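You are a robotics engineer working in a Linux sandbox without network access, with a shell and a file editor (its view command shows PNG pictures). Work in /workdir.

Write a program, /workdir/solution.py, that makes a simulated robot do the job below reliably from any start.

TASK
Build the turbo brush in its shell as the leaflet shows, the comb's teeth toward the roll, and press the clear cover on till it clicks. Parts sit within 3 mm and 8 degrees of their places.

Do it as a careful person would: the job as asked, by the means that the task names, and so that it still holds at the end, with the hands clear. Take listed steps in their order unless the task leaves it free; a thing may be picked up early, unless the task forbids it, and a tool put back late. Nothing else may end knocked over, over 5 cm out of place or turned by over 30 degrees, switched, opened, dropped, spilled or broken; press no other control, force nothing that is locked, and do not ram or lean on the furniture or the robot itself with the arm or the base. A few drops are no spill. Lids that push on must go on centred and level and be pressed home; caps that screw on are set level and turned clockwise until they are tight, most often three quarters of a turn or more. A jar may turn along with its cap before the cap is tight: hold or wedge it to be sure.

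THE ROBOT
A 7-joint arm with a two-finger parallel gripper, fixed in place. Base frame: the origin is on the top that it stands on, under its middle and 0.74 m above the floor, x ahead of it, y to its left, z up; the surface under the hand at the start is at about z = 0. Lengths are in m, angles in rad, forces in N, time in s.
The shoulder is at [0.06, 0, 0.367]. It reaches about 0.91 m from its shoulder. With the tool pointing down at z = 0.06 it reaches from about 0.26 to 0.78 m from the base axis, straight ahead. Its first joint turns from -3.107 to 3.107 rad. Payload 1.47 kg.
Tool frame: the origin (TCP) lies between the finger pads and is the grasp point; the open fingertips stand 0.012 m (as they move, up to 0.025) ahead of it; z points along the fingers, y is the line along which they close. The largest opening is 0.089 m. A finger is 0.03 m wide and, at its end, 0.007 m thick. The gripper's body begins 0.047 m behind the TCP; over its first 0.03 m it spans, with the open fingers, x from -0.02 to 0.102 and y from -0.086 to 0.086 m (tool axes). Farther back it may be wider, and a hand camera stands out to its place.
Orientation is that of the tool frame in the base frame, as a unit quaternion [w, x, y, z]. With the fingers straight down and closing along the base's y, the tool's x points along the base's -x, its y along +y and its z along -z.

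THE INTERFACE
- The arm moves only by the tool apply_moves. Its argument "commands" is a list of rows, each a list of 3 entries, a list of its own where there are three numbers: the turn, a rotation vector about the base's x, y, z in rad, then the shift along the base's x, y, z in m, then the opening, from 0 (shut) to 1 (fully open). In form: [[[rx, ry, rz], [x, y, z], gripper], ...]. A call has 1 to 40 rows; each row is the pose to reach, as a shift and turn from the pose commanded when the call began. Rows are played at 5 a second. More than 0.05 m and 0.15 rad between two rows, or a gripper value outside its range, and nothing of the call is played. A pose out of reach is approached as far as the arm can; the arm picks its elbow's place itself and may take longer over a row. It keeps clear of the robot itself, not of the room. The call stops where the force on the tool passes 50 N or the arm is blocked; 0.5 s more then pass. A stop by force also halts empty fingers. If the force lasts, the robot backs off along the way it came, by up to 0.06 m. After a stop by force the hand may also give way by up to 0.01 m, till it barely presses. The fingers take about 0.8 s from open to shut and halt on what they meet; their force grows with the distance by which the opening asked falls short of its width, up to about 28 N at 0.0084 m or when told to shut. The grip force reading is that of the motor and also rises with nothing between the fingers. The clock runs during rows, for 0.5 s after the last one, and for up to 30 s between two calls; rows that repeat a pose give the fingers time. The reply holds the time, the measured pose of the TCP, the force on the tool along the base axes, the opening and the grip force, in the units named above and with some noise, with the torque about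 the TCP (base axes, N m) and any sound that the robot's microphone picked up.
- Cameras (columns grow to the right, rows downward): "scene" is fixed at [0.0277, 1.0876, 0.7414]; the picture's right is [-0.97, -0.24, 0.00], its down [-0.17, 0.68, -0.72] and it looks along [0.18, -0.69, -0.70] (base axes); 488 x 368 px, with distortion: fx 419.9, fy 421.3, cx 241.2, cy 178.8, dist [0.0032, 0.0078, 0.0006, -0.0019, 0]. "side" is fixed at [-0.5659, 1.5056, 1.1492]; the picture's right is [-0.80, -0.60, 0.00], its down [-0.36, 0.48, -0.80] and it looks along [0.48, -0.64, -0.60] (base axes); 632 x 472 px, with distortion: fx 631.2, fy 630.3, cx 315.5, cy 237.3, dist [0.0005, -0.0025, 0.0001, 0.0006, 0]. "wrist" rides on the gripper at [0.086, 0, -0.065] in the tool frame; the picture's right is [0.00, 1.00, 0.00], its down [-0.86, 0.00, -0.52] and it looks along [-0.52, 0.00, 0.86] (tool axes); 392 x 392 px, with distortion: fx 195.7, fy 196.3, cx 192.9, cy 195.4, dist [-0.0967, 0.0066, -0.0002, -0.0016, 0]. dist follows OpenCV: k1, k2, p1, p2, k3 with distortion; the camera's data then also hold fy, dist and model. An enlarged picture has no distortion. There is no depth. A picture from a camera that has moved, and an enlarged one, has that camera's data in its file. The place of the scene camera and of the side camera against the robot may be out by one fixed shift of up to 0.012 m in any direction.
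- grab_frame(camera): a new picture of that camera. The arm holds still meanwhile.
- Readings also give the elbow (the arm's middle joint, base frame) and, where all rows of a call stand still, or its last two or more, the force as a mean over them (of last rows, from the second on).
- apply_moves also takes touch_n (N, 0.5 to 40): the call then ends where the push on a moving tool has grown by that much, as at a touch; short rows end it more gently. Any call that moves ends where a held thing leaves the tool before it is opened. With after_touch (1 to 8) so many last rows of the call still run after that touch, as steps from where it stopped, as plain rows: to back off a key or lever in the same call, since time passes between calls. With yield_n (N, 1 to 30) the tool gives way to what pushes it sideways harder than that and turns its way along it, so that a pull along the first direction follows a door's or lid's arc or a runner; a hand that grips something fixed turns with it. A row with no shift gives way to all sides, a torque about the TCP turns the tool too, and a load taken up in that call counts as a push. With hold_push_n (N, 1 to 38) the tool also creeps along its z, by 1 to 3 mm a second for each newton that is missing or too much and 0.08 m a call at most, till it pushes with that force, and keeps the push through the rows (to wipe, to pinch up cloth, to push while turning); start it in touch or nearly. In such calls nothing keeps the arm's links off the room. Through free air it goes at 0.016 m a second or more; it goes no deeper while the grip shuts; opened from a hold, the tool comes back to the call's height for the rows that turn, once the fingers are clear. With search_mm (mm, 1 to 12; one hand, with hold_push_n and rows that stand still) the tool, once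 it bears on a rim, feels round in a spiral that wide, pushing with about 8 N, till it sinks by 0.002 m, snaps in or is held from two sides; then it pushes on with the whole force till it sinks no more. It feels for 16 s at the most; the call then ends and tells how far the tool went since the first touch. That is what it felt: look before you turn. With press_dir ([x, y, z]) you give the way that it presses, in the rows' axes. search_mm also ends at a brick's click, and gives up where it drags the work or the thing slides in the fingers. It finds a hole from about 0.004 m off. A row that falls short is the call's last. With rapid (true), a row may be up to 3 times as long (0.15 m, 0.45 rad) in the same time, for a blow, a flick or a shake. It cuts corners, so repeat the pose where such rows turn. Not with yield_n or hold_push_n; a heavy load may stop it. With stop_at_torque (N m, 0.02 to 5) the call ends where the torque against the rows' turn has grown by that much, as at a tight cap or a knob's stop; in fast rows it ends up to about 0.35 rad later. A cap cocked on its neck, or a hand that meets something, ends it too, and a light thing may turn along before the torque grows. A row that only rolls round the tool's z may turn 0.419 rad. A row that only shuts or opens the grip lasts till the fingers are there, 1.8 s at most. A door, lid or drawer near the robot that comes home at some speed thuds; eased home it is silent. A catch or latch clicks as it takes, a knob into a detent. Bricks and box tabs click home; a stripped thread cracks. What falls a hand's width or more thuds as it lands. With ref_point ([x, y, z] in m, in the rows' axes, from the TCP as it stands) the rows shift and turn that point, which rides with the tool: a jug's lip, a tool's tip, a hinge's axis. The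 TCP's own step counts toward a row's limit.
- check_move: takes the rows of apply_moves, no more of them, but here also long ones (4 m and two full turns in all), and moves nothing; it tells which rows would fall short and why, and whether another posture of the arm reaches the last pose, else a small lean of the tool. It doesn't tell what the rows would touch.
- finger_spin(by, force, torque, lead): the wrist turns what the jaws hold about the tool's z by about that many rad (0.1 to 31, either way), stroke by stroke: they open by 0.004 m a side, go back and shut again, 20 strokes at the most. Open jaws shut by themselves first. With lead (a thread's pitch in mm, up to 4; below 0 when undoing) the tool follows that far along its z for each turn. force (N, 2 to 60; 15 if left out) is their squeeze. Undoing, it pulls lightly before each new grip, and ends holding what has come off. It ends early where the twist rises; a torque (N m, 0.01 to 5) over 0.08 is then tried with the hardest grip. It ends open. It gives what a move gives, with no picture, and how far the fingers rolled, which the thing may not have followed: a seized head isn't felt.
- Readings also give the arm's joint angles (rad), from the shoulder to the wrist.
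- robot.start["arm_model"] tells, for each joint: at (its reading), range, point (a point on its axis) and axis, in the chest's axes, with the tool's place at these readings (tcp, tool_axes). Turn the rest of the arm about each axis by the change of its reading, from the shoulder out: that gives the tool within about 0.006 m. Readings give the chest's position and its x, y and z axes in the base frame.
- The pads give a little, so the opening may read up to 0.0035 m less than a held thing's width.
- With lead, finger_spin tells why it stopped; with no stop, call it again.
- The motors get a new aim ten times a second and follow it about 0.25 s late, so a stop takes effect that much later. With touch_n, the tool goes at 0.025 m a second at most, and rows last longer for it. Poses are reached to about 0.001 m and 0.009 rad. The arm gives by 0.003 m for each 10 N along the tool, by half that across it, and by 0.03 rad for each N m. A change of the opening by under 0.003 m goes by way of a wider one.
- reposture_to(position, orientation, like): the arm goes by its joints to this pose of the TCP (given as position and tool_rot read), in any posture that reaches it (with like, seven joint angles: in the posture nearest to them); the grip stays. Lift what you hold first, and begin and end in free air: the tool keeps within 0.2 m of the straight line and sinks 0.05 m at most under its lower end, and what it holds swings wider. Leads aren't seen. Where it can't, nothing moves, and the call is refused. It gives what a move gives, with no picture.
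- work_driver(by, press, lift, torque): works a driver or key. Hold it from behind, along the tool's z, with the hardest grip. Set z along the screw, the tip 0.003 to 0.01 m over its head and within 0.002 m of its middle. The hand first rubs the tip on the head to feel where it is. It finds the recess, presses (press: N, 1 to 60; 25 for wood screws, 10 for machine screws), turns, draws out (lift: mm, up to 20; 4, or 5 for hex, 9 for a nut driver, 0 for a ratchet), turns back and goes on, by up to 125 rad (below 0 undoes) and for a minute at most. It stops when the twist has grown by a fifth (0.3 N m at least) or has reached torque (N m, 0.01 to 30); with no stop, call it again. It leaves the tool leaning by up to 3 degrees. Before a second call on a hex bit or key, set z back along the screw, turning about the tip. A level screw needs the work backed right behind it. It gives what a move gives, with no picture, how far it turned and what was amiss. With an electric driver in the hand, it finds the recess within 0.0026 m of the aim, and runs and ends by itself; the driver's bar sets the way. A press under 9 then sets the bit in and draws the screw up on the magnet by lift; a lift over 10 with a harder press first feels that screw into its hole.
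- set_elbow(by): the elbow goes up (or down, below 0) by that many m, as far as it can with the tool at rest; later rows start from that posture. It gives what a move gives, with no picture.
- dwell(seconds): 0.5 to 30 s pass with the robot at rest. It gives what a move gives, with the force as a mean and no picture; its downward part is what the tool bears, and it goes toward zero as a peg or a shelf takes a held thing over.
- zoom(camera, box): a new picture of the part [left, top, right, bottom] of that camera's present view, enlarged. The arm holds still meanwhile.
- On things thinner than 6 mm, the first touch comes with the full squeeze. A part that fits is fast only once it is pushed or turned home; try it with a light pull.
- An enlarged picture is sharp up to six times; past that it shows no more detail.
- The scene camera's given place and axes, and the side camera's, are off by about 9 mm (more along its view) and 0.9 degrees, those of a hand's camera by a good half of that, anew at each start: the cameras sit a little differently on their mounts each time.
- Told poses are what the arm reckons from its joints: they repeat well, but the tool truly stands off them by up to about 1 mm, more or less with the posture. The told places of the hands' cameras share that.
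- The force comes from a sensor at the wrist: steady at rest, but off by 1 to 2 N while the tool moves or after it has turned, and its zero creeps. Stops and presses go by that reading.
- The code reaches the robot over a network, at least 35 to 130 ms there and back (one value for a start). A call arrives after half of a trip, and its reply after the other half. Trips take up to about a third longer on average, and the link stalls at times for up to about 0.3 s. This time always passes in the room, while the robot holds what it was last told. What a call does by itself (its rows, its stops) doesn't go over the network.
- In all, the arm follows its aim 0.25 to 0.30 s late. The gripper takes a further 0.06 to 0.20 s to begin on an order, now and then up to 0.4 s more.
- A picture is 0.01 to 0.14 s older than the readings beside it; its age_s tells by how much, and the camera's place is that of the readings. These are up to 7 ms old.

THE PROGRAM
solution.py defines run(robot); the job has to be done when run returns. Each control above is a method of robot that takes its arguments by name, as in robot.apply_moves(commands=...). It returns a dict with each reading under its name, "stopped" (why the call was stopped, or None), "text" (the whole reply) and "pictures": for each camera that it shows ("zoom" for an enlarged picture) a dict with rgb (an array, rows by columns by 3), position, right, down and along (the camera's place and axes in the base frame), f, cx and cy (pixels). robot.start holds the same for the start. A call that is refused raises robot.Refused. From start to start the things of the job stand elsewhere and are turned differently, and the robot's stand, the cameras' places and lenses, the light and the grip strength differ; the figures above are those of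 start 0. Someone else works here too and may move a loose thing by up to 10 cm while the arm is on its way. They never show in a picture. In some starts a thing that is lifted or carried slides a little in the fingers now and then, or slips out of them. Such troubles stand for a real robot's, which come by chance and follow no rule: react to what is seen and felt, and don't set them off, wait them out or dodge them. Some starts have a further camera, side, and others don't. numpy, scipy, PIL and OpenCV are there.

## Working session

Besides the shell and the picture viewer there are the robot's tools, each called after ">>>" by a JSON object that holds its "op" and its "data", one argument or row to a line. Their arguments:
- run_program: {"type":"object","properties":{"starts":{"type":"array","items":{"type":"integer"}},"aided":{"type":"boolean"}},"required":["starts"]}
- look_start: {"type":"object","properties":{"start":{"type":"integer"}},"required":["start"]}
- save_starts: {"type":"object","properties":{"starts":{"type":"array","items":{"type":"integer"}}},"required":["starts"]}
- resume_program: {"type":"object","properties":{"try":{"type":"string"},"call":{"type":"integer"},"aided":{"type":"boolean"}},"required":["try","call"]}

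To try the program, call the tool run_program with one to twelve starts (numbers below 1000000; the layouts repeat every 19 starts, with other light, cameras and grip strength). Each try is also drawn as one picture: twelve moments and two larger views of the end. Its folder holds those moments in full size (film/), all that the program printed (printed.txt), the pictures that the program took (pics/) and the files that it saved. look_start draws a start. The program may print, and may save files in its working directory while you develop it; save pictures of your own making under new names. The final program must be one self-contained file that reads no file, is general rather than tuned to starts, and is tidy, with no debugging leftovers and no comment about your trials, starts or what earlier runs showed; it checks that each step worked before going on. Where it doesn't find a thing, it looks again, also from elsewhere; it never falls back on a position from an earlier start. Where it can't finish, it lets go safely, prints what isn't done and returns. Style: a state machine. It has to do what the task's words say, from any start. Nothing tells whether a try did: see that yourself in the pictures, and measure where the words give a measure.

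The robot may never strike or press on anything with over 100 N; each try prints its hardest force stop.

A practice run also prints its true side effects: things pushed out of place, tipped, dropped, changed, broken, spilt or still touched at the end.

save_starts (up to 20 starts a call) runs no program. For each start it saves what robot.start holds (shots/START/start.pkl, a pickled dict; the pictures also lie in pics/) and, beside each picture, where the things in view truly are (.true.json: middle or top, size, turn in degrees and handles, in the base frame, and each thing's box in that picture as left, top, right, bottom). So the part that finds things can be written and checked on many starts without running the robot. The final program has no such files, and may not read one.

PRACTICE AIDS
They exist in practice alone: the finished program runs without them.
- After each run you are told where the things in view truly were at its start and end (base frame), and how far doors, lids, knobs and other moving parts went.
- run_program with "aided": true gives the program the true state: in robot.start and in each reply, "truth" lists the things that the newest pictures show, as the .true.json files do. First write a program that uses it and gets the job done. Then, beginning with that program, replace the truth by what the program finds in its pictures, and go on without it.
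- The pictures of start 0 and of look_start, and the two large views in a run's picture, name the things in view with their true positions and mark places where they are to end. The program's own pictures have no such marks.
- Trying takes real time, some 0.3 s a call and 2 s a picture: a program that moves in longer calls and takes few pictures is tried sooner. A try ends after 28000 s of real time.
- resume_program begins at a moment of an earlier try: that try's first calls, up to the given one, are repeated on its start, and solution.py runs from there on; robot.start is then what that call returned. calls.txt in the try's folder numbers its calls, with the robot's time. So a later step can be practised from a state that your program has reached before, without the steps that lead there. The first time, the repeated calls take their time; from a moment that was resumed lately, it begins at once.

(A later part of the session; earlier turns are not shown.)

```bash
cd /workdir/dev; ls; wc -l src/*; cat mk.sh; cat src/00_head* src/10_geometry* src/20_models*
```

```text
c1.py
c2.py
c3.py
c4.py
c6.npy
c7.npy
cal1.py
cal2.py
cal3.py
calib.pkl
col1.py
col2.py
colours.pkl
dbg.py
devlib.py
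e1.py
e2.py
e3.py
err10.npy
g_hand.py
g_parts.py
g_parts2.py
g_shell.py
g_shell2.py
kin0.py
lg.sh
lib0.py
meas.py
mk.sh
mont.py
n1.py
ov.py
p1.py
p2.py
p3.py
p4.py
pans
parts.pkl
poses.pkl
pr1.py
q1.py
q2.py
q3.py
q4.py
q5.py
q6.py
replay.py
s1.py
s2.py
shell.pkl
shell2.pkl
src
src_bak1
src_bak2
sub.py
t_plan.py
t_search.py
t_truth.py
tables.pkl
v1.py
v2.py
x1.py
   21 src/00_head.py
  226 src/10_geometry.py
   96 src/20_models.py
  374 src/30_vision.py
  203 src/40_arm.py
  258 src/50_plan.py
  170 src/60_scene.py
  340 src/70_job.py
 1688 total
#!/bin/bash
# mk.sh [dbg.py [RESUME-tuple]]
cd /workdir/dev; cat src/*.py $1 > ../solution.py
[ -n "$2" ] && sed -i "s/^RESUME = None/RESUME = $2/" ../solution.py
python -c "import ast;ast.parse(open('/workdir/solution.py').read())" && wc -l ../solution.py
"""Builds the turbo brush in its shell and presses the clear cover on.

Every thing of the job is a model made of convex solids. The hand camera finds each one by its
colours and edges; a planner picks a grip that clears the surroundings both where the part lies and
where it goes. A state machine takes the parts in the leaflet's order and checks each step by touch
and by sight.

Lengths are in mm and poses are 4 x 4 matrices; only the class Arm speaks the robot's units.
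"""
import collections
import contextlib
import enum
import functools
import itertools

import cv2
import numpy as np
from scipy.linalg import block_diag
from scipy.ndimage import gaussian_filter1d
from scipy.spatial import ConvexHull, KDTree
from scipy.spatial.transform import Rotation


# ---------------------------------------------------------------------------------------------
# Poses and solids
# ---------------------------------------------------------------------------------------------

def shift(x=0.0, y=0.0, z=0.0):
    pose = np.eye(4)
    pose[:3, 3] = x, y, z
    return pose


def turn(axis, degrees):
    """Rotation about the axis 'x', 'y' or 'z'."""
    i, j = {'x': (1, 2), 'y': (2, 0), 'z': (0, 1)}[axis]
    cos, sin = np.cos(np.radians(degrees)), np.sin(np.radians(degrees))
    pose = np.eye(4)
    pose[i, i], pose[i, j], pose[j, i], pose[j, j] = cos, -sin, sin, cos
    return pose


def twist(step):
    """Pose of a shift and a rotation vector, given as six numbers."""
    pose = shift(*step[:3])
    pose[:3, :3] = Rotation.from_rotvec(step[3:]).as_matrix()
    return pose


def untwist(pose):
    return np.r_[pose[:3, 3], Rotation.from_matrix(pose[:3, :3]).as_rotvec()]


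def inverse(pose):
    result = np.eye(4)
    result[:3, :3] = pose[:3, :3].T
    result[:3, 3] = -pose[:3, 3] @ pose[:3, :3]
    return result


def carry(pose, points):
    return np.asarray(points, float) @ pose[:3, :3].T + pose[:3, 3]


def unit(vectors):
    return vectors / np.maximum(np.linalg.norm(vectors, axis=-1, keepdims=True), 1e-9)


def thinned(items, most):
    return items[np.linspace(0, len(items) - 1, min(most, len(items))).astype(int)]


def heading(pose):
    """Direction of the pose's x axis, seen from above, in degrees."""
    return np.degrees(np.arctan2(pose[1, 0], pose[0, 0]))


def box(xs, ys, zs):
    return np.array(list(itertools.product(xs, ys, zs)), float)


def prism(axis, ends, outline):
    """A convex outline drawn out along an axis; it lists the two other coordinates in order."""
    return np.vstack([np.insert(np.array(outline, float), 'xyz'.index(axis), end, axis=1) for end in ends])


def rod(axis, ends, diameter, sides=20):
    angles = np.arange(sides) * 2 * np.pi / sides
    radius = diameter / 2 * (1 + (np.pi / sides) ** 2 / 6)
    return prism(axis, ends, radius * np.c_[np.cos(angles), np.sin(angles)])


def both_sides(solids, axis='x'):
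    """The solids and their mirror images."""
    sign = np.where(np.arange(3) == 'xyz'.index(axis), -1, 1)
    return list(solids) + [solid * sign for solid in solids]


def moved(pose, solids):
    return [carry(pose, solid) for solid in solids]


def inset(path, depth):
    """The open path, moved to its left by depth."""
    along = unit(np.diff(np.array(path, float), axis=0))
    left = np.c_[-along[:, 1], along[:, 0]]
    before, after = np.vstack([left[:1], left]), np.vstack([left, left[-1:]])
    return path + depth * (before + after) / (1 + (before * after).sum(1))[:, None]


def walls(path, profile):
    """Solids that follow the path with a cross-section of (depth to the left, height) corners."""
    rings = [np.insert(inset(path, depth), 2, height, axis=1) for depth, height in profile]
    return [np.vstack([ring[i:i + 2] for ring in rings]) for i in range(len(path) - 1)]


class Model:
    """A union of coloured convex solids, with points sampled along its edges and over its faces.

    The colour named first is its main one; alike are the turns that leave it as it is, and
    contrast tells how well its edges show."""

    def __init__(self, step, alike=(np.eye(4),), contrast=1.0, **solids_by_colour):
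        self.step, self.contrast, self.main_colour = step, contrast, next(iter(solids_by_colour))
        self.alike, self.spins = np.array(alike), len(alike) > 2
        self.solids = [solid for solids in solids_by_colour.values() for solid in solids]
        self.colours = np.array([colour for colour, solids in solids_by_colour.items() for _ in solids])
        self.corners = np.vstack(self.solids)
        self.centre = (self.corners.min(0) + self.corners.max(0)) / 2
        self.radius = np.linalg.norm(self.corners - self.centre, axis=1).max()
        self.balls = np.array([np.r_[solid.mean(0), np.linalg.norm(solid - solid.mean(0), axis=1).max()]
                               for solid in self.solids])
        self.planes, edges, faces = zip(*(self._sample(index) for index in range(len(self.solids))))
        self.first_plane = np.cumsum([0] + [len(planes) for planes in self.planes[:-1]])
        self.all_planes = np.vstack(self.planes)
        self.edges = self._true_edges(np.vstack(edges), np.repeat(self.colours, [len(e) for e in edges]))
        self.sharp = (self.edges[:, 2] * self.edges[:, 3]).sum(1) < 0.9
        skin = np.vstack(faces)
        exposed = self.distance(skin[:, 0] + 0.2 * skin[:, 1]) > 0
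        self.skin = skin[exposed]
        self.skin_colour = np.repeat(self.colours, [len(f) for f in faces])[exposed]
        self.patch = self.skin[self.skin_colour == self.main_colour, 0].mean(0)
        self.cloud = np.vstack([self.skin[:, 0], self.edges[self.sharp, 0]])

    def _sample(self, index):
        """Planes of a solid, its edge samples (point, direction, two normals, two ways across the
        faces) and its face samples (point, normal)."""
        solid = self.solids[index]
        hull = ConvexHull(solid)
        face = (np.abs(hull.equations[:, None] - hull.equations).max(2) < 1e-3).argmax(1)
        normals = hull.equations[:, :3]
        edges, faces = [], []
        for i, k in itertools.product(range(len(face)), range(3)):
            j = hull.neighbors[i, k]
            if face[i] < face[j]:
                start, end = solid[np.delete(hull.simplices[i], k)]
                along = unit(end - start)
                across = np.cross(along, normals[[i, j]])
                across *= np.sign((across * normals[[j, i]]).sum(1))[:, None]
                count = int(np.ceil(np.linalg.norm(end - start) / self.step))
                edges += [[start + (end - start) * (n + 0.5) / count, along, normals[i], normals[j], *across]
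                          for n in range(count)]
        triangles = solid[hull.simplices]
        sides = triangles[:, 1:] - triangles[:, :1]
        area = np.linalg.norm(np.cross(sides[:, 0], sides[:, 1]), axis=1) / 2
        count = int(area.sum() / self.step ** 2 / 2) + 4
        which = np.searchsorted(np.cumsum(area), (np.arange(count) + 0.5) / count * area.sum())
        mix = np.outer(np.arange(count), [0.7549, 0.5698]) % 1
        mix = np.where(mix.sum(1, keepdims=True) > 1, 1 - mix, mix)
        faces = np.stack([triangles[which, 0] + (mix[:, :, None] * sides[which]).sum(1), normals[which]], 1)
        return hull.equations[np.unique(face)], np.array(edges), faces

    def _true_edges(self, edges, colours):
        """Leaves out the edges that are buried, and the seams where like-coloured faces run on."""
        point = edges[:, 0]
        keep = np.zeros(len(edges), bool)
        for side in (0, 1):
            keep |= self.distance(point - 0.1 * edges[:, 4 + side] + 0.05 * edges[:, 2 + side]) > 0
        for side in (0, 1):
            beyond, out = point + 0.3 * edges[:, 4 + side], 0.1 * edges[:, 2 + side]
            under = self._distances(beyond - out)
            keep &= ~((under.min(1) < 0) & (self.colours[under.argmin(1)] == colours)
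                      & (self.distance(beyond + out) > 0) & ((edges[:, 2] * edges[:, 3]).sum(1) < 0.9))
        return edges[keep]

    def _distances(self, points):
        heights = points @ self.all_planes[:, :3].T + self.all_planes[:, 3]
        return np.maximum.reduceat(heights, self.first_plane, axis=1)

    def distance(self, points):
        """A lower bound of the distance of each point from the model; negative inside it."""
        return self._distances(points).min(1)

    def nearest_alike(self, pose, other):
        """The pose that looks like the first and is turned least against the second."""
        twins = pose @ self.alike
        return twins[(twins[:, :3, :3] * other[:3, :3]).sum((1, 2)).argmax()]

    def apart(self, pose, other):
        """How far two poses are apart, in mm and in degrees."""
        step = inverse(other) @ self.nearest_alike(pose, other)
        cosine = step[0, 0] if self.spins else (np.trace(step[:3, :3]) - 1) / 2
        return np.linalg.norm(carry(step, self.centre) - self.centre), np.degrees(np.arccos(np.clip(cosine, -1, 1)))

    def hides(self, points, eye):
        """Which points the model hides from the eye."""
        rays = points - eye
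        lengths = np.linalg.norm(rays, axis=1)
        rays = rays / lengths[:, None]
        to_balls = self.balls[:, :3] - eye
        near = (to_balls ** 2).sum(1) - (rays @ to_balls.T) ** 2 < self.balls[:, 3] ** 2
        hidden = np.zeros(len(points), bool)
        for index in np.flatnonzero(near.any(0) & (self.colours != 'clear')):
            chosen = np.flatnonzero(near[:, index] & ~hidden)
            planes = self.planes[index]
            rate = rays[chosen] @ planes[:, :3].T + 1e-12
            crossing = -(planes[:, :3] @ eye + planes[:, 3] + 0.03) / rate
            enter = np.where(rate < 0, crossing, 0).max(1)
            leave = np.where(rate > 0, crossing, np.inf).min(1)
            hidden[chosen] = enter < np.minimum(leave, lengths[chosen] - 0.2)
        return hidden

    def outline(self, eye):
        """Points and directions of the edges that face the eye."""
        facing = (self.edges[:, 2:4] * (eye - self.edges[:, :1])).sum(2) > 0
        return self.edges[np.where(self.sharp, facing.any(1), facing.sum(1) == 1), :2]


class Body:
    """A model in a pose: in the base frame, or in the tool frame while it is held."""

    def __init__(self, model, pose, held=False):
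        self.model, self.pose, self.held = model, pose, held

    def pose_in(self, view):
        return view.tool @ self.pose if self.held else self.pose

    @property
    def middle(self):
        return carry(self.pose, self.model.centre)

    @property
    def corners(self):
        return carry(self.pose, self.model.corners)

    def distance(self, points):
        return self.model.distance(carry(inverse(self.pose), points))


# ---------------------------------------------------------------------------------------------
# The things of the job and the robot's hand. The shell's y points to its neck, z = 0 is the table.
# ---------------------------------------------------------------------------------------------

def fork(thickness, width, notch, foot, seat, top, chamfer):
    """An upright with a notch for an axle along x."""
    ends = (-thickness / 2, thickness / 2)
    prong = [(notch / 2, foot), (width / 2, foot), (width / 2, top), (notch / 2 + chamfer, top), (notch / 2, top - 3)]
    return both_sides([prism('x', ends, prong)], 'y') + [box(ends, (-notch / 2, notch / 2), (foot, seat))]


def comb_holder(foot):
    cheek = prism('x', (45.4, 50.5), [(2, foot), (4.5, foot), (4.5, foot + 13), (3.3, foot + 13), (2, foot + 10.3)])
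    return both_sides([cheek], 'y') + [box((50.5, 53.5), (-4.5, 4.5), (foot, foot + 13))]


def neck_cradle(foot, top):
    """A trough along y."""
    ends = (-18.8, 18.8)
    cheek = prism('y', ends, [(7.3, foot), (21.9, foot), (21.9, top), (18.8, top), (7.3, top - 11.5)])
    return both_sides([cheek]) + [box((-7.3, 7.3), ends, (foot, top - 11.5))]


def make_shell():
    path = np.array([(0, -82), (78, -82), (86, -74), (86, 10), (36, 54), (21.9, 54)])
    inner = inset(path, 6.25)
    half = walls(path, [(0, 9), (0, 21), (4.5, 21), (4.5, 9)]) + walls(path, [(4.5, 9), (4.5, 26.9), (6.25, 26.9), (6.25, 9)])
    half += [prism('z', (9, 13), [*inner[:3], (79.75, -59), (0, -59)]), box((61.15, 79.75), (-59, -33), (9, 13)),
             prism('z', (9, 13), [(0, -33), (79.75, -33), *inner[3:5], (0, inner[4, 1])])]
    socket = (both_sides([prism('y', (-10.9, 10.9), [(4.3, 13), (6.2, 13), (6.2, 20), (4.3, 18)])])
              + both_sides([prism('x', (-6.2, 6.2), [(8.4, 13), (10.9, 13), (10.9, 20), (8.4, 17.5)])], 'y'))
    half += moved(shift(67.3, -46), socket) + moved(shift(0, -69), comb_holder(13))
    solids = both_sides(half) + moved(shift(0, 63.15), neck_cradle(9, 28.9)) + [box((-19.7, 19.7), (37.3, 39.1), (13, 16.8))]
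    for x, y in (-67, -16), (-45.5, -16), (-45.5, 11), (22.8, 11):
        solids += moved(shift(x, y), fork(4, 12.7, 6.8, 13, 32.7, 42, 1.75))
    return Model(3.0, dark=solids)


def make_cover():
    path = np.array([(0, -68), (78, -68), (86, -60), (86, 24), (36, 68), (23, 68)])
    roof = (30.6, 31.8, 44.8, 44)
    dome = [(side * x, y, z) for (x, y), top in zip(path[1:], roof) for side in (-1, 1) for z in (6, top)]
    handle = prism('x', (-6.8, 6.8), [(-25.3, 37.2), (17.7, 43.8), (13.7, 58), (-21.8, 58)])
    rim = both_sides(walls(path, [(0, 0), (0, 6), (2.2, 6), (2.2, 0)]))
    return Model(3.0, contrast=0.7, purple=[handle], clear=[np.array(dome)], rim=rim)


def finger_reach(gap):
    """How far the fingertips stand ahead of the tool's origin."""
    return np.sqrt(55 ** 2 - (gap / 2 - 9) ** 2) - 29.9


@functools.lru_cache(maxsize=None)
def hand_model(gap):
    """The fingers at this opening, their links and the gripper's body, in the tool frame."""
    y, z = gap / 2, finger_reach(gap)
    finger = [box((-15.5, 15.5), (y, y + 7.4), (z - 39, z)), box((-9, 9), (y, y + 14.3), (z - 39, z - 9)),
              prism('x', (-15.5, 15.5), [(y + 2, z - 39), (y + 14, z - 39), (y + 18, z - 46), (27, -78), (13, -78)]),
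              prism('x', (-9, 9), [(y + 14, z - 39), (y + 34, z - 57), (y + 42, z - 70), (45, -95), (20, -76)])]
    housing = np.vstack([box((-20, 20), (-42, 42), (-47,)), box((-37, 37), (-50, 50), (-85, -150))])
    return Model(12.0, dark=both_sides(finger, 'y') + [housing, box((-60, -37), (-17, 17), (-120, -80))],
                 clear=[box((70, 102), (-17, 17), (-100, -47)), box((30, 80), (-8, 8), (-150, -90)), rod('z', (-290, -150), 96, 8)])


SPINS = [turn('x', angle) for angle in range(0, 360, 10)]
SHELL = make_shell()
SHELL_BOARD = Model(4.0, wood=[box((-99.8, 99.8), (-97.8, 95.7), (0, 8.6))],
                    white=both_sides([box((86.7, 96.4), (-65.9, 7.8), (8.6, 17.5))])
                    + [box((-29.8, 29.8), (-92.5, -82.7), (8.6, 17.5)), box((-18, 18), (82.2, 91.8), (8.6, 17.5))])
SHELL_ON_BOARD = Model(4.0, dark=SHELL.solids, wood=SHELL_BOARD.solids[:1], white=SHELL_BOARD.solids[1:])
AXLE_BOARD = Model(4.0, wood=[box((-85, 85), (-130, 130), (0, 9))] + moved(shift(36, 81), neck_cradle(9, 28))
                   + [solid for x, y in ((-67.3, -95), (67.3, -95), (-31.2, -15), (37.2, -15), (-55.7, 75), (-34.2, 75))
                      for solid in moved(shift(x, y), fork(4, 12.7, 6.8, 9, 31, 37, 1.75))])
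COMB_BOARD = Model(4.0, dark=[box((-75, 75), (-78, 22), (0, 9))] + both_sides(comb_holder(9)))
ROOM = Model(200.0, clear=[box((-900, 1200), (445, 900), (0, 1200)), prism('x', (400, 1200), [(215, 0), (415, 275), (415, 0)]),
                           prism('y', (-130, 220), [(400, 0), (400, 20), (680, 100), (1200, 300), (1200, 0)])])
LEAFLET = Model(15.0, white=[prism('x', (-210, 210), [(-96, 0), (96, 265), (96, 0)])])
STAND = Model(8.0, dark=[box((-140, 139), (-130, 216), (68, 103)), rod('z', (0, 68), 220),
                         carry(shift(-85, 160), rod('z', (103, 600), 70, 8))],
              white=moved(shift(60), [rod('z', (103, 116), 130), rod('z', (116, 240), 104), rod('z', (240, 430), 190)]))

BLOCK = Model(1.2, [np.eye(4), turn('z', 180)], brass=fork(8, 16, 6.7, 0, 12, 25, 2.8))
COMB = Model(1.8, [np.eye(4), shift(z=30) @ turn('y', 180)], red=[box((-49.8, 49.8), (-1.5, 1.5), (0, 30))]
             + [prism('x', (x - 1.1, x + 1.1), [(1.3, 7.65), (5.5, 15), (1.3, 22.35)]) for x in range(-40, 41, 5)])
ROLL = Model(2.0, SPINS, purple=[rod('x', (-48.1, -45), 32.1, 28), rod('x', (-45, 56.9), 21, 24),
                                 rod('x', (56.9, 60), 32.1, 28), rod('x', (60, 63.1), 10.8, 16)],
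             white=[rod('x', (-60.1, -52), 27.2), rod('x', (-63.1, -48), 10.8, 16)], steel=[rod('x', (-73.8, 73.8), 5.8, 16)])
GEAR = Model(1.5, SPINS + [turn('z', 180) @ spin for spin in SPINS],
             orange=[rod('x', (-8.35, 8.35), 10.8, 16), rod('x', (-4, 4), 37.6, 32)], steel=[rod('x', (-14.6, 14.6), 5.8, 16)])
TURBINE = Model(2.0, SPINS, green=[rod('x', (-26.4, -22.3), 10.8, 16), rod('x', (0.3, 32.4), 42.9, 32), rod('x', (32.4, 36.4), 10.8, 16)],
                brass=[rod('x', (-43.6, -35.6), 19.3)], steel=[rod('x', (-35.6, 44.4), 5.8, 16)])
NECK = Model(2.0, SPINS, grey=[rod('x', (-33, -28.7), 41, 32), rod('x', (-28.7, 33), 35, 32)],
             mark=[rod('x', (-33.1, 33.1), 30, 32)] + [rod('x', (x, x + 1.3), 35.6, 32) for x in (19, 23, 27)])
COVER = make_cover()
```

```bash
cd /workdir/dev; cat src/30_vision*
```

```text
# ---------------------------------------------------------------------------------------------
# Fitting models to pictures
# ---------------------------------------------------------------------------------------------

# How far off a pose may be: three shifts in mm and three turns in degrees.
ANYWHERE, ON_LEVEL, IN_HAND = (10, 10, 10, 15, 15, 15), (10, 10, 0.02, 0.02, 0.02, 10), (0.6, 0.3, 1.2, 0.5, 1.5, 0.5)
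PADS = shift(z=19)
NEUTRAL = np.array([0.17, -0.1])
# log(red / green), log(blue / green) and log brightness against the table's, then their spreads:
# along the way from neutral to that tint, across it, and in brightness.
PALETTE = {'table': (0.0, 0.0, -0.1, 0.04, 0.025, 0.5), 'clear': (0.15, 0.04, -0.1, 0.03, 0.035, 0.35),
           'dark': (0.15, -0.06, -0.7, 0.035, 0.035, 0.4), 'grey': (0.155, -0.07, 0.22, 0.02, 0.02, 0.3),
           'white': (0.19, -0.135, 0.4, 0.025, 0.025, 0.45), 'wood': (0.37, -0.43, -0.05, 0.08, 0.035, 0.45),
           'brass': (0.36, -0.76, -0.35, 0.22, 0.08, 0.5), 'orange': (0.82, -0.85, -0.55, 0.25, 0.16, 0.5),
           'red': (1.05, -0.11, -0.8, 0.28, 0.07, 0.5), 'purple': (0.5, 0.5, -0.55, 0.22, 0.08, 0.5),
           'green': (-0.48, -0.76, -0.9, 0.28, 0.2, 0.55)}


class Optics:
    """What is known of the hand camera: how it sits off its told place, and the table's colour in it."""

    def __init__(self):
        self.error, self.table = np.eye(4), None


class View:
    """An undistorted picture, the camera that took it, and the hand as it stood then."""

    def __init__(self, picture, optics, tool=None, hand=None):
        self.image = picture['rgb'].astype(np.float32)
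        self.size = np.array(self.image.shape[1::-1])
        self.focal, self.middle = picture['f'], np.array([picture['cx'], picture['cy']])
        self.told = told_camera(picture)
        self.optics, self.tool, self.hands = optics, tool, [hand] * (hand is not None)

    @property
    def camera(self):
        return self.told @ self.optics.error

    def colours(self):
        """For each colour of the palette, how likely each pixel is to show it, from 0 to 255."""
        logs = np.log((cv2.GaussianBlur(self.image, (0, 0), 1.0) + 8) / (self.optics.table + 8).astype(np.float32))
        red, blue, light = logs[..., 0] - logs[..., 1], logs[..., 2] - logs[..., 1], logs.mean(2)
        odds = {}
        for name, (mean_red, mean_blue, mean_light, along, across, shade) in PALETTE.items():
            cos, sin = unit(np.array([mean_red, mean_blue]) - NEUTRAL).tolist()
            r, b = red - mean_red, blue - mean_blue
            misfit = ((cos * r + sin * b) / along) ** 2 + ((cos * b - sin * r) / across) ** 2 + ((light - mean_light) / shade) ** 2
            odds[name] = (1 + misfit / 8) ** -5.5 / (along * across) ** 0.5
        total = sum(odds.values()) + 0.02
        return {name: (255 * odds[name] / total).astype(np.uint8) for name in odds}

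    def open_pixels(self, bodies):
        """1 for the pixels that neither the hand nor one of the bodies covers, else 0."""
        mask = np.ones(self.image.shape[:2], np.uint8)
        for body in bodies + self.hands:
            model = body.model
            for solid, colour in [(model.corners, model.main_colour)] if model.spins else zip(model.solids, model.colours):
                pixels, depth = self.project(carry(body.pose_in(self), solid))
                if colour != 'clear' and depth.max() > 20:
                    cv2.fillConvexPoly(mask, cv2.convexHull(np.clip(pixels, -3e4, 3e4).astype(np.int32)), 0)
        return cv2.erode(mask, np.ones((5, 5), np.uint8))

    def project(self, points):
        local = carry(inverse(self.camera), points)
        depth = np.maximum(local[..., 2], 1.0)
        return local[..., :2] / depth[..., None] * self.focal + self.middle, depth

    def on_level(self, pixels, height):
        """Where the rays through the pixels meet a level plane."""
        camera = self.camera
        rays = (np.asarray(pixels) - self.middle) / self.focal @ camera[:3, :2].T + camera[:3, 2]
        return camera[:3, 3] + rays * (height - camera[2, 3]) / np.minimum(rays[..., 2:], -1e-3)

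    def sees(self, points, bodies, margin=3):
        """Which points lie in the picture with neither the hand nor one of the bodies in front."""
        pixels, _ = self.project(points)
        seen = np.all((pixels > margin) & (pixels < self.size - 1 - margin), axis=1)
        for body in bodies + self.hands:
            if seen.any():
                back = inverse(body.pose_in(self))
                seen[seen] = ~body.model.hides(carry(back, points[seen]), carry(back, self.camera[:3, 3]))
        return seen

    def edges_of(self, body, others):
        """The body's visible edge points, their pixels, the picture's normals there, and mm per pixel."""
        pose = body.pose_in(self)
        outline = body.model.outline(carry(inverse(pose), self.camera[:3, 3]))
        points, along = carry(pose, outline[:, 0]), outline[:, 1] @ pose[:3, :3].T
        seen = self.sees(points, [body] + others)
        points, along = points[seen], along[seen]
        pixels, depth = self.project(points)
        tangent = unit(self.project(points + 0.1 * along)[0] - pixels)
        return points, pixels, tangent[:, ::-1] * [1, -1], depth / self.focal

    def edges_near(self, pixels, normals, span):
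        """The four clearest edges on a line across each pixel: their offsets and clearness, 0 to 1."""
        steps = np.arange(-span, span + 1)
        line = pixels[:, None] + steps[:, None] * normals[:, None]
        sideways = 1.5 * normals[:, None, ::-1] * [1, -1]
        profile = sum(sample(self.image, line + k * sideways) for k in (-1, 0, 1)) / 3
        slope = np.linalg.norm(gaussian_filter1d(profile, 1.0, axis=1, order=1, mode='nearest'), axis=2)
        before, here, after = slope[:, :-2], slope[:, 1:-1], slope[:, 2:]
        contrast = np.where((here > before) & (here >= after), here / np.sqrt(profile[:, 1:-1].mean(2) + 20), 0)
        offsets = steps[1:-1] + (after - before) / np.maximum(4 * here - 2 * (before + after), 1e-6)
        best = np.argsort(-contrast, axis=1)[:, :4]
        contrast = np.take_along_axis(contrast, best, 1)
        clearness = contrast ** 4 / (contrast ** 4 + 0.25 ** 4) * np.minimum(0.5 + contrast / 3, 1)
        return np.where(contrast > 0, np.take_along_axis(offsets, best, 1), 0), clearness


def told_camera(picture):
    pose = shift(*1000 * np.array(picture['position']))
    axes = np.array([picture['right'], picture['down'], picture['along']]).T
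    pose[:3, :3] = Rotation.from_matrix(axes).as_matrix()
    return pose


def stitch(pictures):
    """One picture out of overlapping enlargements that were taken from the same place."""
    spans = np.array([(np.array([(0, 0), np.subtract(p['rgb'].shape[1::-1], 1)]) - (p['cx'], p['cy'])) / p['f'] for p in pictures])
    low, high = spans[:, 0].min(0), spans[:, 1].max(0)
    low = np.where(spans[:, 0] < low + 0.35, spans[:, 0], -np.inf).max(0)
    high = np.where(spans[:, 1] > high - 0.35, spans[:, 1], np.inf).min(0)
    focal = 0.9 * max(picture['f'] for picture in pictures)
    rgb = np.zeros((*((high - low) * focal).astype(int)[::-1], 3), np.uint8)
    for picture, span in sorted(zip(pictures, spans), key=lambda pair: pair[0]['f']):
        scale = np.c_[np.eye(2) * focal / picture['f'], (span[0] - low) * focal]
        cv2.warpAffine(picture['rgb'], scale, rgb.shape[1::-1], rgb, cv2.INTER_CUBIC, cv2.BORDER_TRANSPARENT)
    return {**pictures[0], 'rgb': rgb, 'f': focal, 'cx': -low[0] * focal, 'cy': -low[1] * focal}


def table_colour(views):
    """The colour of the table, which is the bluest large area in the pictures."""
    colours = np.vstack([cv2.resize(view.image, None, fx=0.1, fy=0.1, interpolation=cv2.INTER_AREA).reshape(-1, 3) for view in views])
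    colours = colours[colours.min(1) > 30]
    tints = np.log((colours[:, [0, 2]] + 8) / (colours[:, [1]] + 8))
    chosen = np.argsort(tints[:, 1] - tints[:, 0])[int(0.85 * len(tints)):]
    for _ in range(4):
        chosen = np.linalg.norm(tints - np.median(tints[chosen], axis=0), axis=1) < 0.06
    return np.exp(np.insert(np.median(tints[chosen], axis=0), 1, 0)) * (np.median(colours[chosen, 1]) + 8) - 8


def sample(image, pixels, border=cv2.BORDER_REPLICATE):
    return cv2.remap(image, pixels.astype(np.float32), None, cv2.INTER_LINEAR, borderMode=border)


def edge_terms(view, body, others, reach):
    """For each visible edge point: how it moves across its edge with the body's pose and with the
    camera's, the picture's edges within reach (all in mm), their clearness and the blur."""
    points, pixels, normals, scale = view.edges_of(body, others)
    if len(points) < 4:
        return None
    offsets, clearness = view.edges_near(pixels, normals, int(np.clip(reach / np.median(scale), 2, 50)) + 2)
    camera = view.camera
    local = carry(inverse(camera), points)
    across = np.c_[normals, -(normals * local[:, :2]).sum(1) / local[:, 2]]
    to_body = inverse(body.pose_in(view)) @ camera
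    by_body = across @ to_body[:3, :3].T
    rates = np.c_[by_body, np.cross(carry(to_body, local), by_body), -across, -np.cross(local, across)]
    return rates, offsets * scale[:, None], clearness, np.hypot(0.2, 0.6 * scale)


def firmness(doubt, body=None):
    """The weight that holds a pose where it is. A doubt is about the body's own axes, or those of the pads that hold it."""
    weights = np.diag(np.r_[doubt[:3], np.radians(doubt[3:])] ** -2.0)
    if body and body.held:
        pose = inverse(PADS) @ body.pose
        axes = pose[:3, :3]
        rates = np.block([[axes, np.cross(pose[:3, 3], axes.T).T], [0 * axes, axes]])
        weights = rates.T @ weights @ rates
    weights[3, 3] += 1e8 * bool(body and body.model.spins)
    return weights


def refine(bodies, views, others, reach, doubt, camera_doubt=None):
    """Moves the bodies till their edges lie on those of the pictures. With camera_doubt the camera's error is fitted too."""
    count = 6 * len(bodies)
    stiffness = block_diag(*[firmness(doubt, body) for body in bodies], firmness(camera_doubt or (1e-6,) * 6))
    total = np.zeros(count + 6)
    for width in np.geomspace(reach, 0.5, int(np.log2(reach / 0.5) * 1.3) + 2):
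        rows = []
        for view, (index, body) in itertools.product(views, enumerate(bodies)):
            terms = edge_terms(view, body, [other for other in [*bodies, *others] if other is not body], width * 1.5)
            if terms:
                rates = np.zeros((len(terms[0]), count + 6))
                rates[:, 6 * index:6 * index + 6], rates[:, count:] = terms[0][:, :6], terms[0][:, 6:]
                rows.append((rates, *terms[1:], np.full(len(rates), body.model.step / 8)))
        if not rows:
            return
        rates, offsets, clearness, blur, share = (np.concatenate(column) for column in zip(*rows))
        step = np.zeros(count + 6)
        for spread in np.geomspace(width / 1.5, width / 4, 6):
            sigma = np.hypot(spread, blur)
            match = clearness * np.exp(-0.5 * ((offsets - (rates @ step)[:, None]) / sigma[:, None]) ** 2)
            match *= (share / sigma ** 2 / (match.sum(1) + 0.25))[:, None]
            step = np.linalg.solve((rates.T * match.sum(1)) @ rates + stiffness, rates.T @ (match * offsets).sum(1) - stiffness @ total)
        total += step
        for index, body in enumerate(bodies):
            body.pose = body.pose @ twist(step[6 * index:6 * index + 6])
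        if camera_doubt:
            views[0].optics.error = views[0].optics.error @ twist(step[count:])


def drift_of(landmark, view, others):
    """The small move that takes a body from where it is known to be to where this picture shows it."""
    seen = Body(landmark.model, landmark.pose)
    refine([seen], [view], [other for other in others if other is not landmark], 2.0, (0.7, 0.7, 0.4, 0.1, 0.1, 0.2))
    return seen.pose @ inverse(landmark.pose)


def edge_hits(body, views, others):
    """For each visible edge point of the body, how well the pictures bear it out, from 0 to 1."""
    hits = [np.empty(0)]
    for view in views:
        terms = edge_terms(view, body, [other for other in others if other is not body], 1.0)
        if terms:
            _, offsets, clearness, blur = terms
            hits.append((clearness * np.exp(-0.5 * (offsets / (1.5 * blur[:, None])) ** 2)).max(1))
    return np.concatenate(hits)


def edge_support(body, views, others=()):
    """The share of the body's visible edges that the pictures bear out."""
    hits = edge_hits(body, views, others)
    return float(hits.sum() / (len(hits) + body.model.sharp.sum() // 25 + 5) / body.model.contrast)


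def colour_support(body, views, others=()):
    """The share of the body's visible faces of its main colour that the pictures show in that colour."""
    model, hits, weights = body.model, [0.0], [5.0]
    skin = thinned(model.skin[model.skin_colour == model.main_colour], 400)
    for view in views:
        pose = body.pose_in(view)
        points = carry(pose, skin[:, 0])
        facing = (unit(view.camera[:3, 3] - points) * (skin[:, 1] @ pose[:3, :3].T)).sum(1)
        seen = (facing > 0.2) & view.sees(points, [body] + [other for other in others if other is not body])
        if seen.any():
            hits += list(sample(view.colours[model.main_colour], view.project(points[None, seen])[0])[0] / 255)
            weights += list(facing[seen])
    return float(np.average(hits, weights=weights))


def likeness(body, views, others=()):
    return edge_support(body, views, others) * min(1.0, colour_support(body, views, others) / 0.6)


def evidence(body, views, others):
    """A measure to choose between poses of one thing: unlike likeness, it grows with each edge that a pose explains."""
    return (edge_hits(body, views, others) - 0.35 * body.model.contrast).sum() * colour_support(body, views, others)


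def colour_peaks(model, beliefs, middle, radius, heights):
    """Points where several views agree on a patch of the model's main colour, the best first."""
    size = 0.8 * np.ptp(model.skin[model.skin_colour == model.main_colour, 0], axis=0).max()
    cell = max(2.0, size / 12)
    steps = np.arange(-radius, radius, cell)
    grid = np.stack(np.meshgrid(heights, middle[1] + steps, middle[0] + steps, indexing='ij')[::-1], -1)
    total, count = np.zeros(grid.shape[:3], np.float32), np.full(grid.shape[:3], 0.3, np.float32)
    for view, belief in beliefs:
        for level, points in enumerate(grid):
            shown = sample(belief[model.main_colour], view.project(points)[0], cv2.BORDER_CONSTANT)
            total[level] += (shown + 0.5) * (shown != 0)
            count[level] += shown != 0
    near, far = (np.array([cv2.GaussianBlur(level, (0, 0), blur * size / cell) for level in total / count]) for blur in (0.3, 0.9))
    strength, level = (near - far).max(0), (near - far).argmax(0)
    rows, columns = np.nonzero((strength == cv2.dilate(strength, np.ones((13, 13)))) & (strength > max(0.04, 0.25 * strength.max())))
    order = np.argsort(-strength[rows, columns])
    return grid[level[rows, columns], rows, columns][order]


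def colour_fit(model, poses, beliefs, steps, level):
    """Shifts and turns each pose till the model covers most of its own colours; gives the best first."""
    chosen = thinned(np.flatnonzero(np.isin(model.skin_colour, list(PALETTE)) & (model.skin[:, 1, 2] > (-0.5 if level else -2))), 260)
    skin, colours = model.skin[chosen].astype(np.float32), model.skin_colour[chosen]
    lowest = -(model.corners @ poses[:, 2, :3].T).min(0)
    for step in steps:
        points, normals = (skin[:, k] @ poses[:, :3, :3].transpose(0, 2, 1) for k in (0, 1))
        ways = np.stack([*np.eye(3)[:, None, None] + 0 * points, np.cross((0, 0, 1 / model.radius), points)], 1)
        points = points + poses[:, None, :3, 3]
        trials = points[:, None] + step * np.concatenate([ways, -ways, 0 * ways[:, :1]], 1)
        scores = np.zeros((len(poses), 9))
        for view, belief in beliefs:
            facing = np.maximum((unit(view.camera[:3, 3] - points) * normals).sum(2), 0)
            pixels = view.project(trials)[0].reshape(-1, len(skin), 2)
            for colour in set(colours):
                shown = sample(belief[colour], pixels[:, colours == colour], cv2.BORDER_CONSTANT)
                scores += (shown.reshape(*scores.shape, -1) * facing[:, None, colours == colour]).sum(2)
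        ahead, back, here = scores[:, :4], scores[:, 4:8], scores[:, 8:]
        moves = step * np.clip((ahead - back) / np.maximum(4 * here - 2 * (ahead + back), 1e-3), -1, 1) * (1, 1, not level, 1)
        poses[:, :3, 3] += moves[:, :3]
        poses[:, :3, :3] = Rotation.from_rotvec(moves[:, 3:] * (0, 0, 1 / model.radius)).as_matrix() @ poses[:, :3, :3]
        poses[:, 2, 3] = np.maximum(poses[:, 2, 3], lowest)
    return poses[np.argsort(-scores.max(1))]


def settle(body, views, others, doubt=ANYWHERE, reach=4.0):
    """Refines the body's pose. Teeth, ribs and bristles fit in several places, so it tries those too."""
    others = [other for other in others if other is not body]
    refine([body], views, others, reach, doubt)
    pivot = shift(*body.model.centre)
    jolts = [(shift(side * step), 1.5) for step in (1.7, 3.4, 5) for side in (1, -1)]
    jolts += [(pivot @ turn(axis, side * 7) @ inverse(pivot), 3.0) for axis in 'xyz' for side in (1, -1)
              if doubt[3 + 'xyz'.index(axis)] > 1 and not (axis == 'x' and body.model.spins)]
    best, untried = evidence(body, views, others), list(jolts)
    while untried:
        jolt, reach = untried.pop(0)
        trial = Body(body.model, body.pose @ jolt)
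        refine([trial], views, others, reach, doubt)
        score = evidence(trial, views, others)
        if score > best + 0.03 * abs(best) + 0.5:
            body.pose, best, untried = trial.pose, score, list(jolts)
    return body


def settle_any_way_round(body, views, others, doubt=ANYWHERE):
    """The body settled, or the same turned end for end or upside down if the pictures speak for that."""
    model = body.model
    pivot = shift(*(0, 0, 15) if model is COMB else model.patch)
    flip = pivot @ turn('y' if model is BLOCK else 'z', 180) @ inverse(pivot)
    best = evidence(settle(body, views, others, doubt), views, others)
    for _ in range(3):
        twin = settle(Body(model, body.pose @ flip), views, others, doubt)
        score = evidence(twin, views, others)
        if score < best + 0.03 * abs(best):
            break
        body, best = twin, score
    return body


def search(model, rests, views, middle, radius, known, hiding, level=False):
    """The likeliest body of that model near middle, and its likeness.

    rests are the ways in which it may lie, known the other bodies, and hiding those of them whose
    pixels tell nothing of it. A level body stands flat on the table."""
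    beliefs = []
    for view in views:
        mask = view.open_pixels(hiding).astype(np.float32)
        beliefs.append((view, {colour: (view.colours[colour] / np.float32(255) - 0.5) * mask
                               for colour in set(model.colours) & set(PALETTE)}))
    stride, doubt, found = min(model.radius / 3, 16), ON_LEVEL if level else ANYWHERE, []

    def weigh(pose):
        body = Body(model, pose)
        refine([body], views, known, max(5.0, model.radius / 10), np.minimum(doubt, (10, 10, 10, *0.5 + 15 * np.abs(pose[2, :3]))))
        return body, likeness(body, views, known)

    for peak in colour_peaks(model, beliefs, middle, radius, [model.patch[2]] if level else [6, 18, 30, 42])[:5]:
        poses = np.array([turn('z', yaw) @ rest for rest in rests for yaw in range(0, 360, 20)])
        poses[:, :3, 3] = peak - poses[:, :3, :3] @ model.patch
        seeing, distinct = [pair for pair in beliefs if pair[0].sees(peak[None], [], -60)[0]], []
        for pose in colour_fit(model, poses, seeing, [stride] * (6 if level else 3) + [stride / 2] * 2, level):
            if len(distinct) < 2 * len(rests) and all(model.apart(pose, other)[1] > 25 or abs(pose[2, 0] - other[2, 0]) > 0.1
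                                                      for other in distinct):
                distinct.append(pose)
        poses = colour_fit(model, np.array(distinct), seeing, np.geomspace(stride, 1, 8), level)
        if colour_support(Body(model, poses[0]), views, known) > 0.3:
            found += map(weigh, poses)
    if not found:
        return None, 0.0
    best = settle_any_way_round(max(found, key=lambda pair: pair[1])[0], views, known, doubt)
    return best, likeness(best, views, known)


def locate(expected, rests, views, others):
    """The body as close pictures show it, at or near the place where it is expected."""
    body = settle_any_way_round(expected, views, others)
    if views and likeness(body, views, others) < 0.6:
        found, _ = search(body.model, rests, views, body.middle, 50, others, [])
        body = max(filter(None, (body, found)), key=lambda option: evidence(option, views, others))
    return body
```

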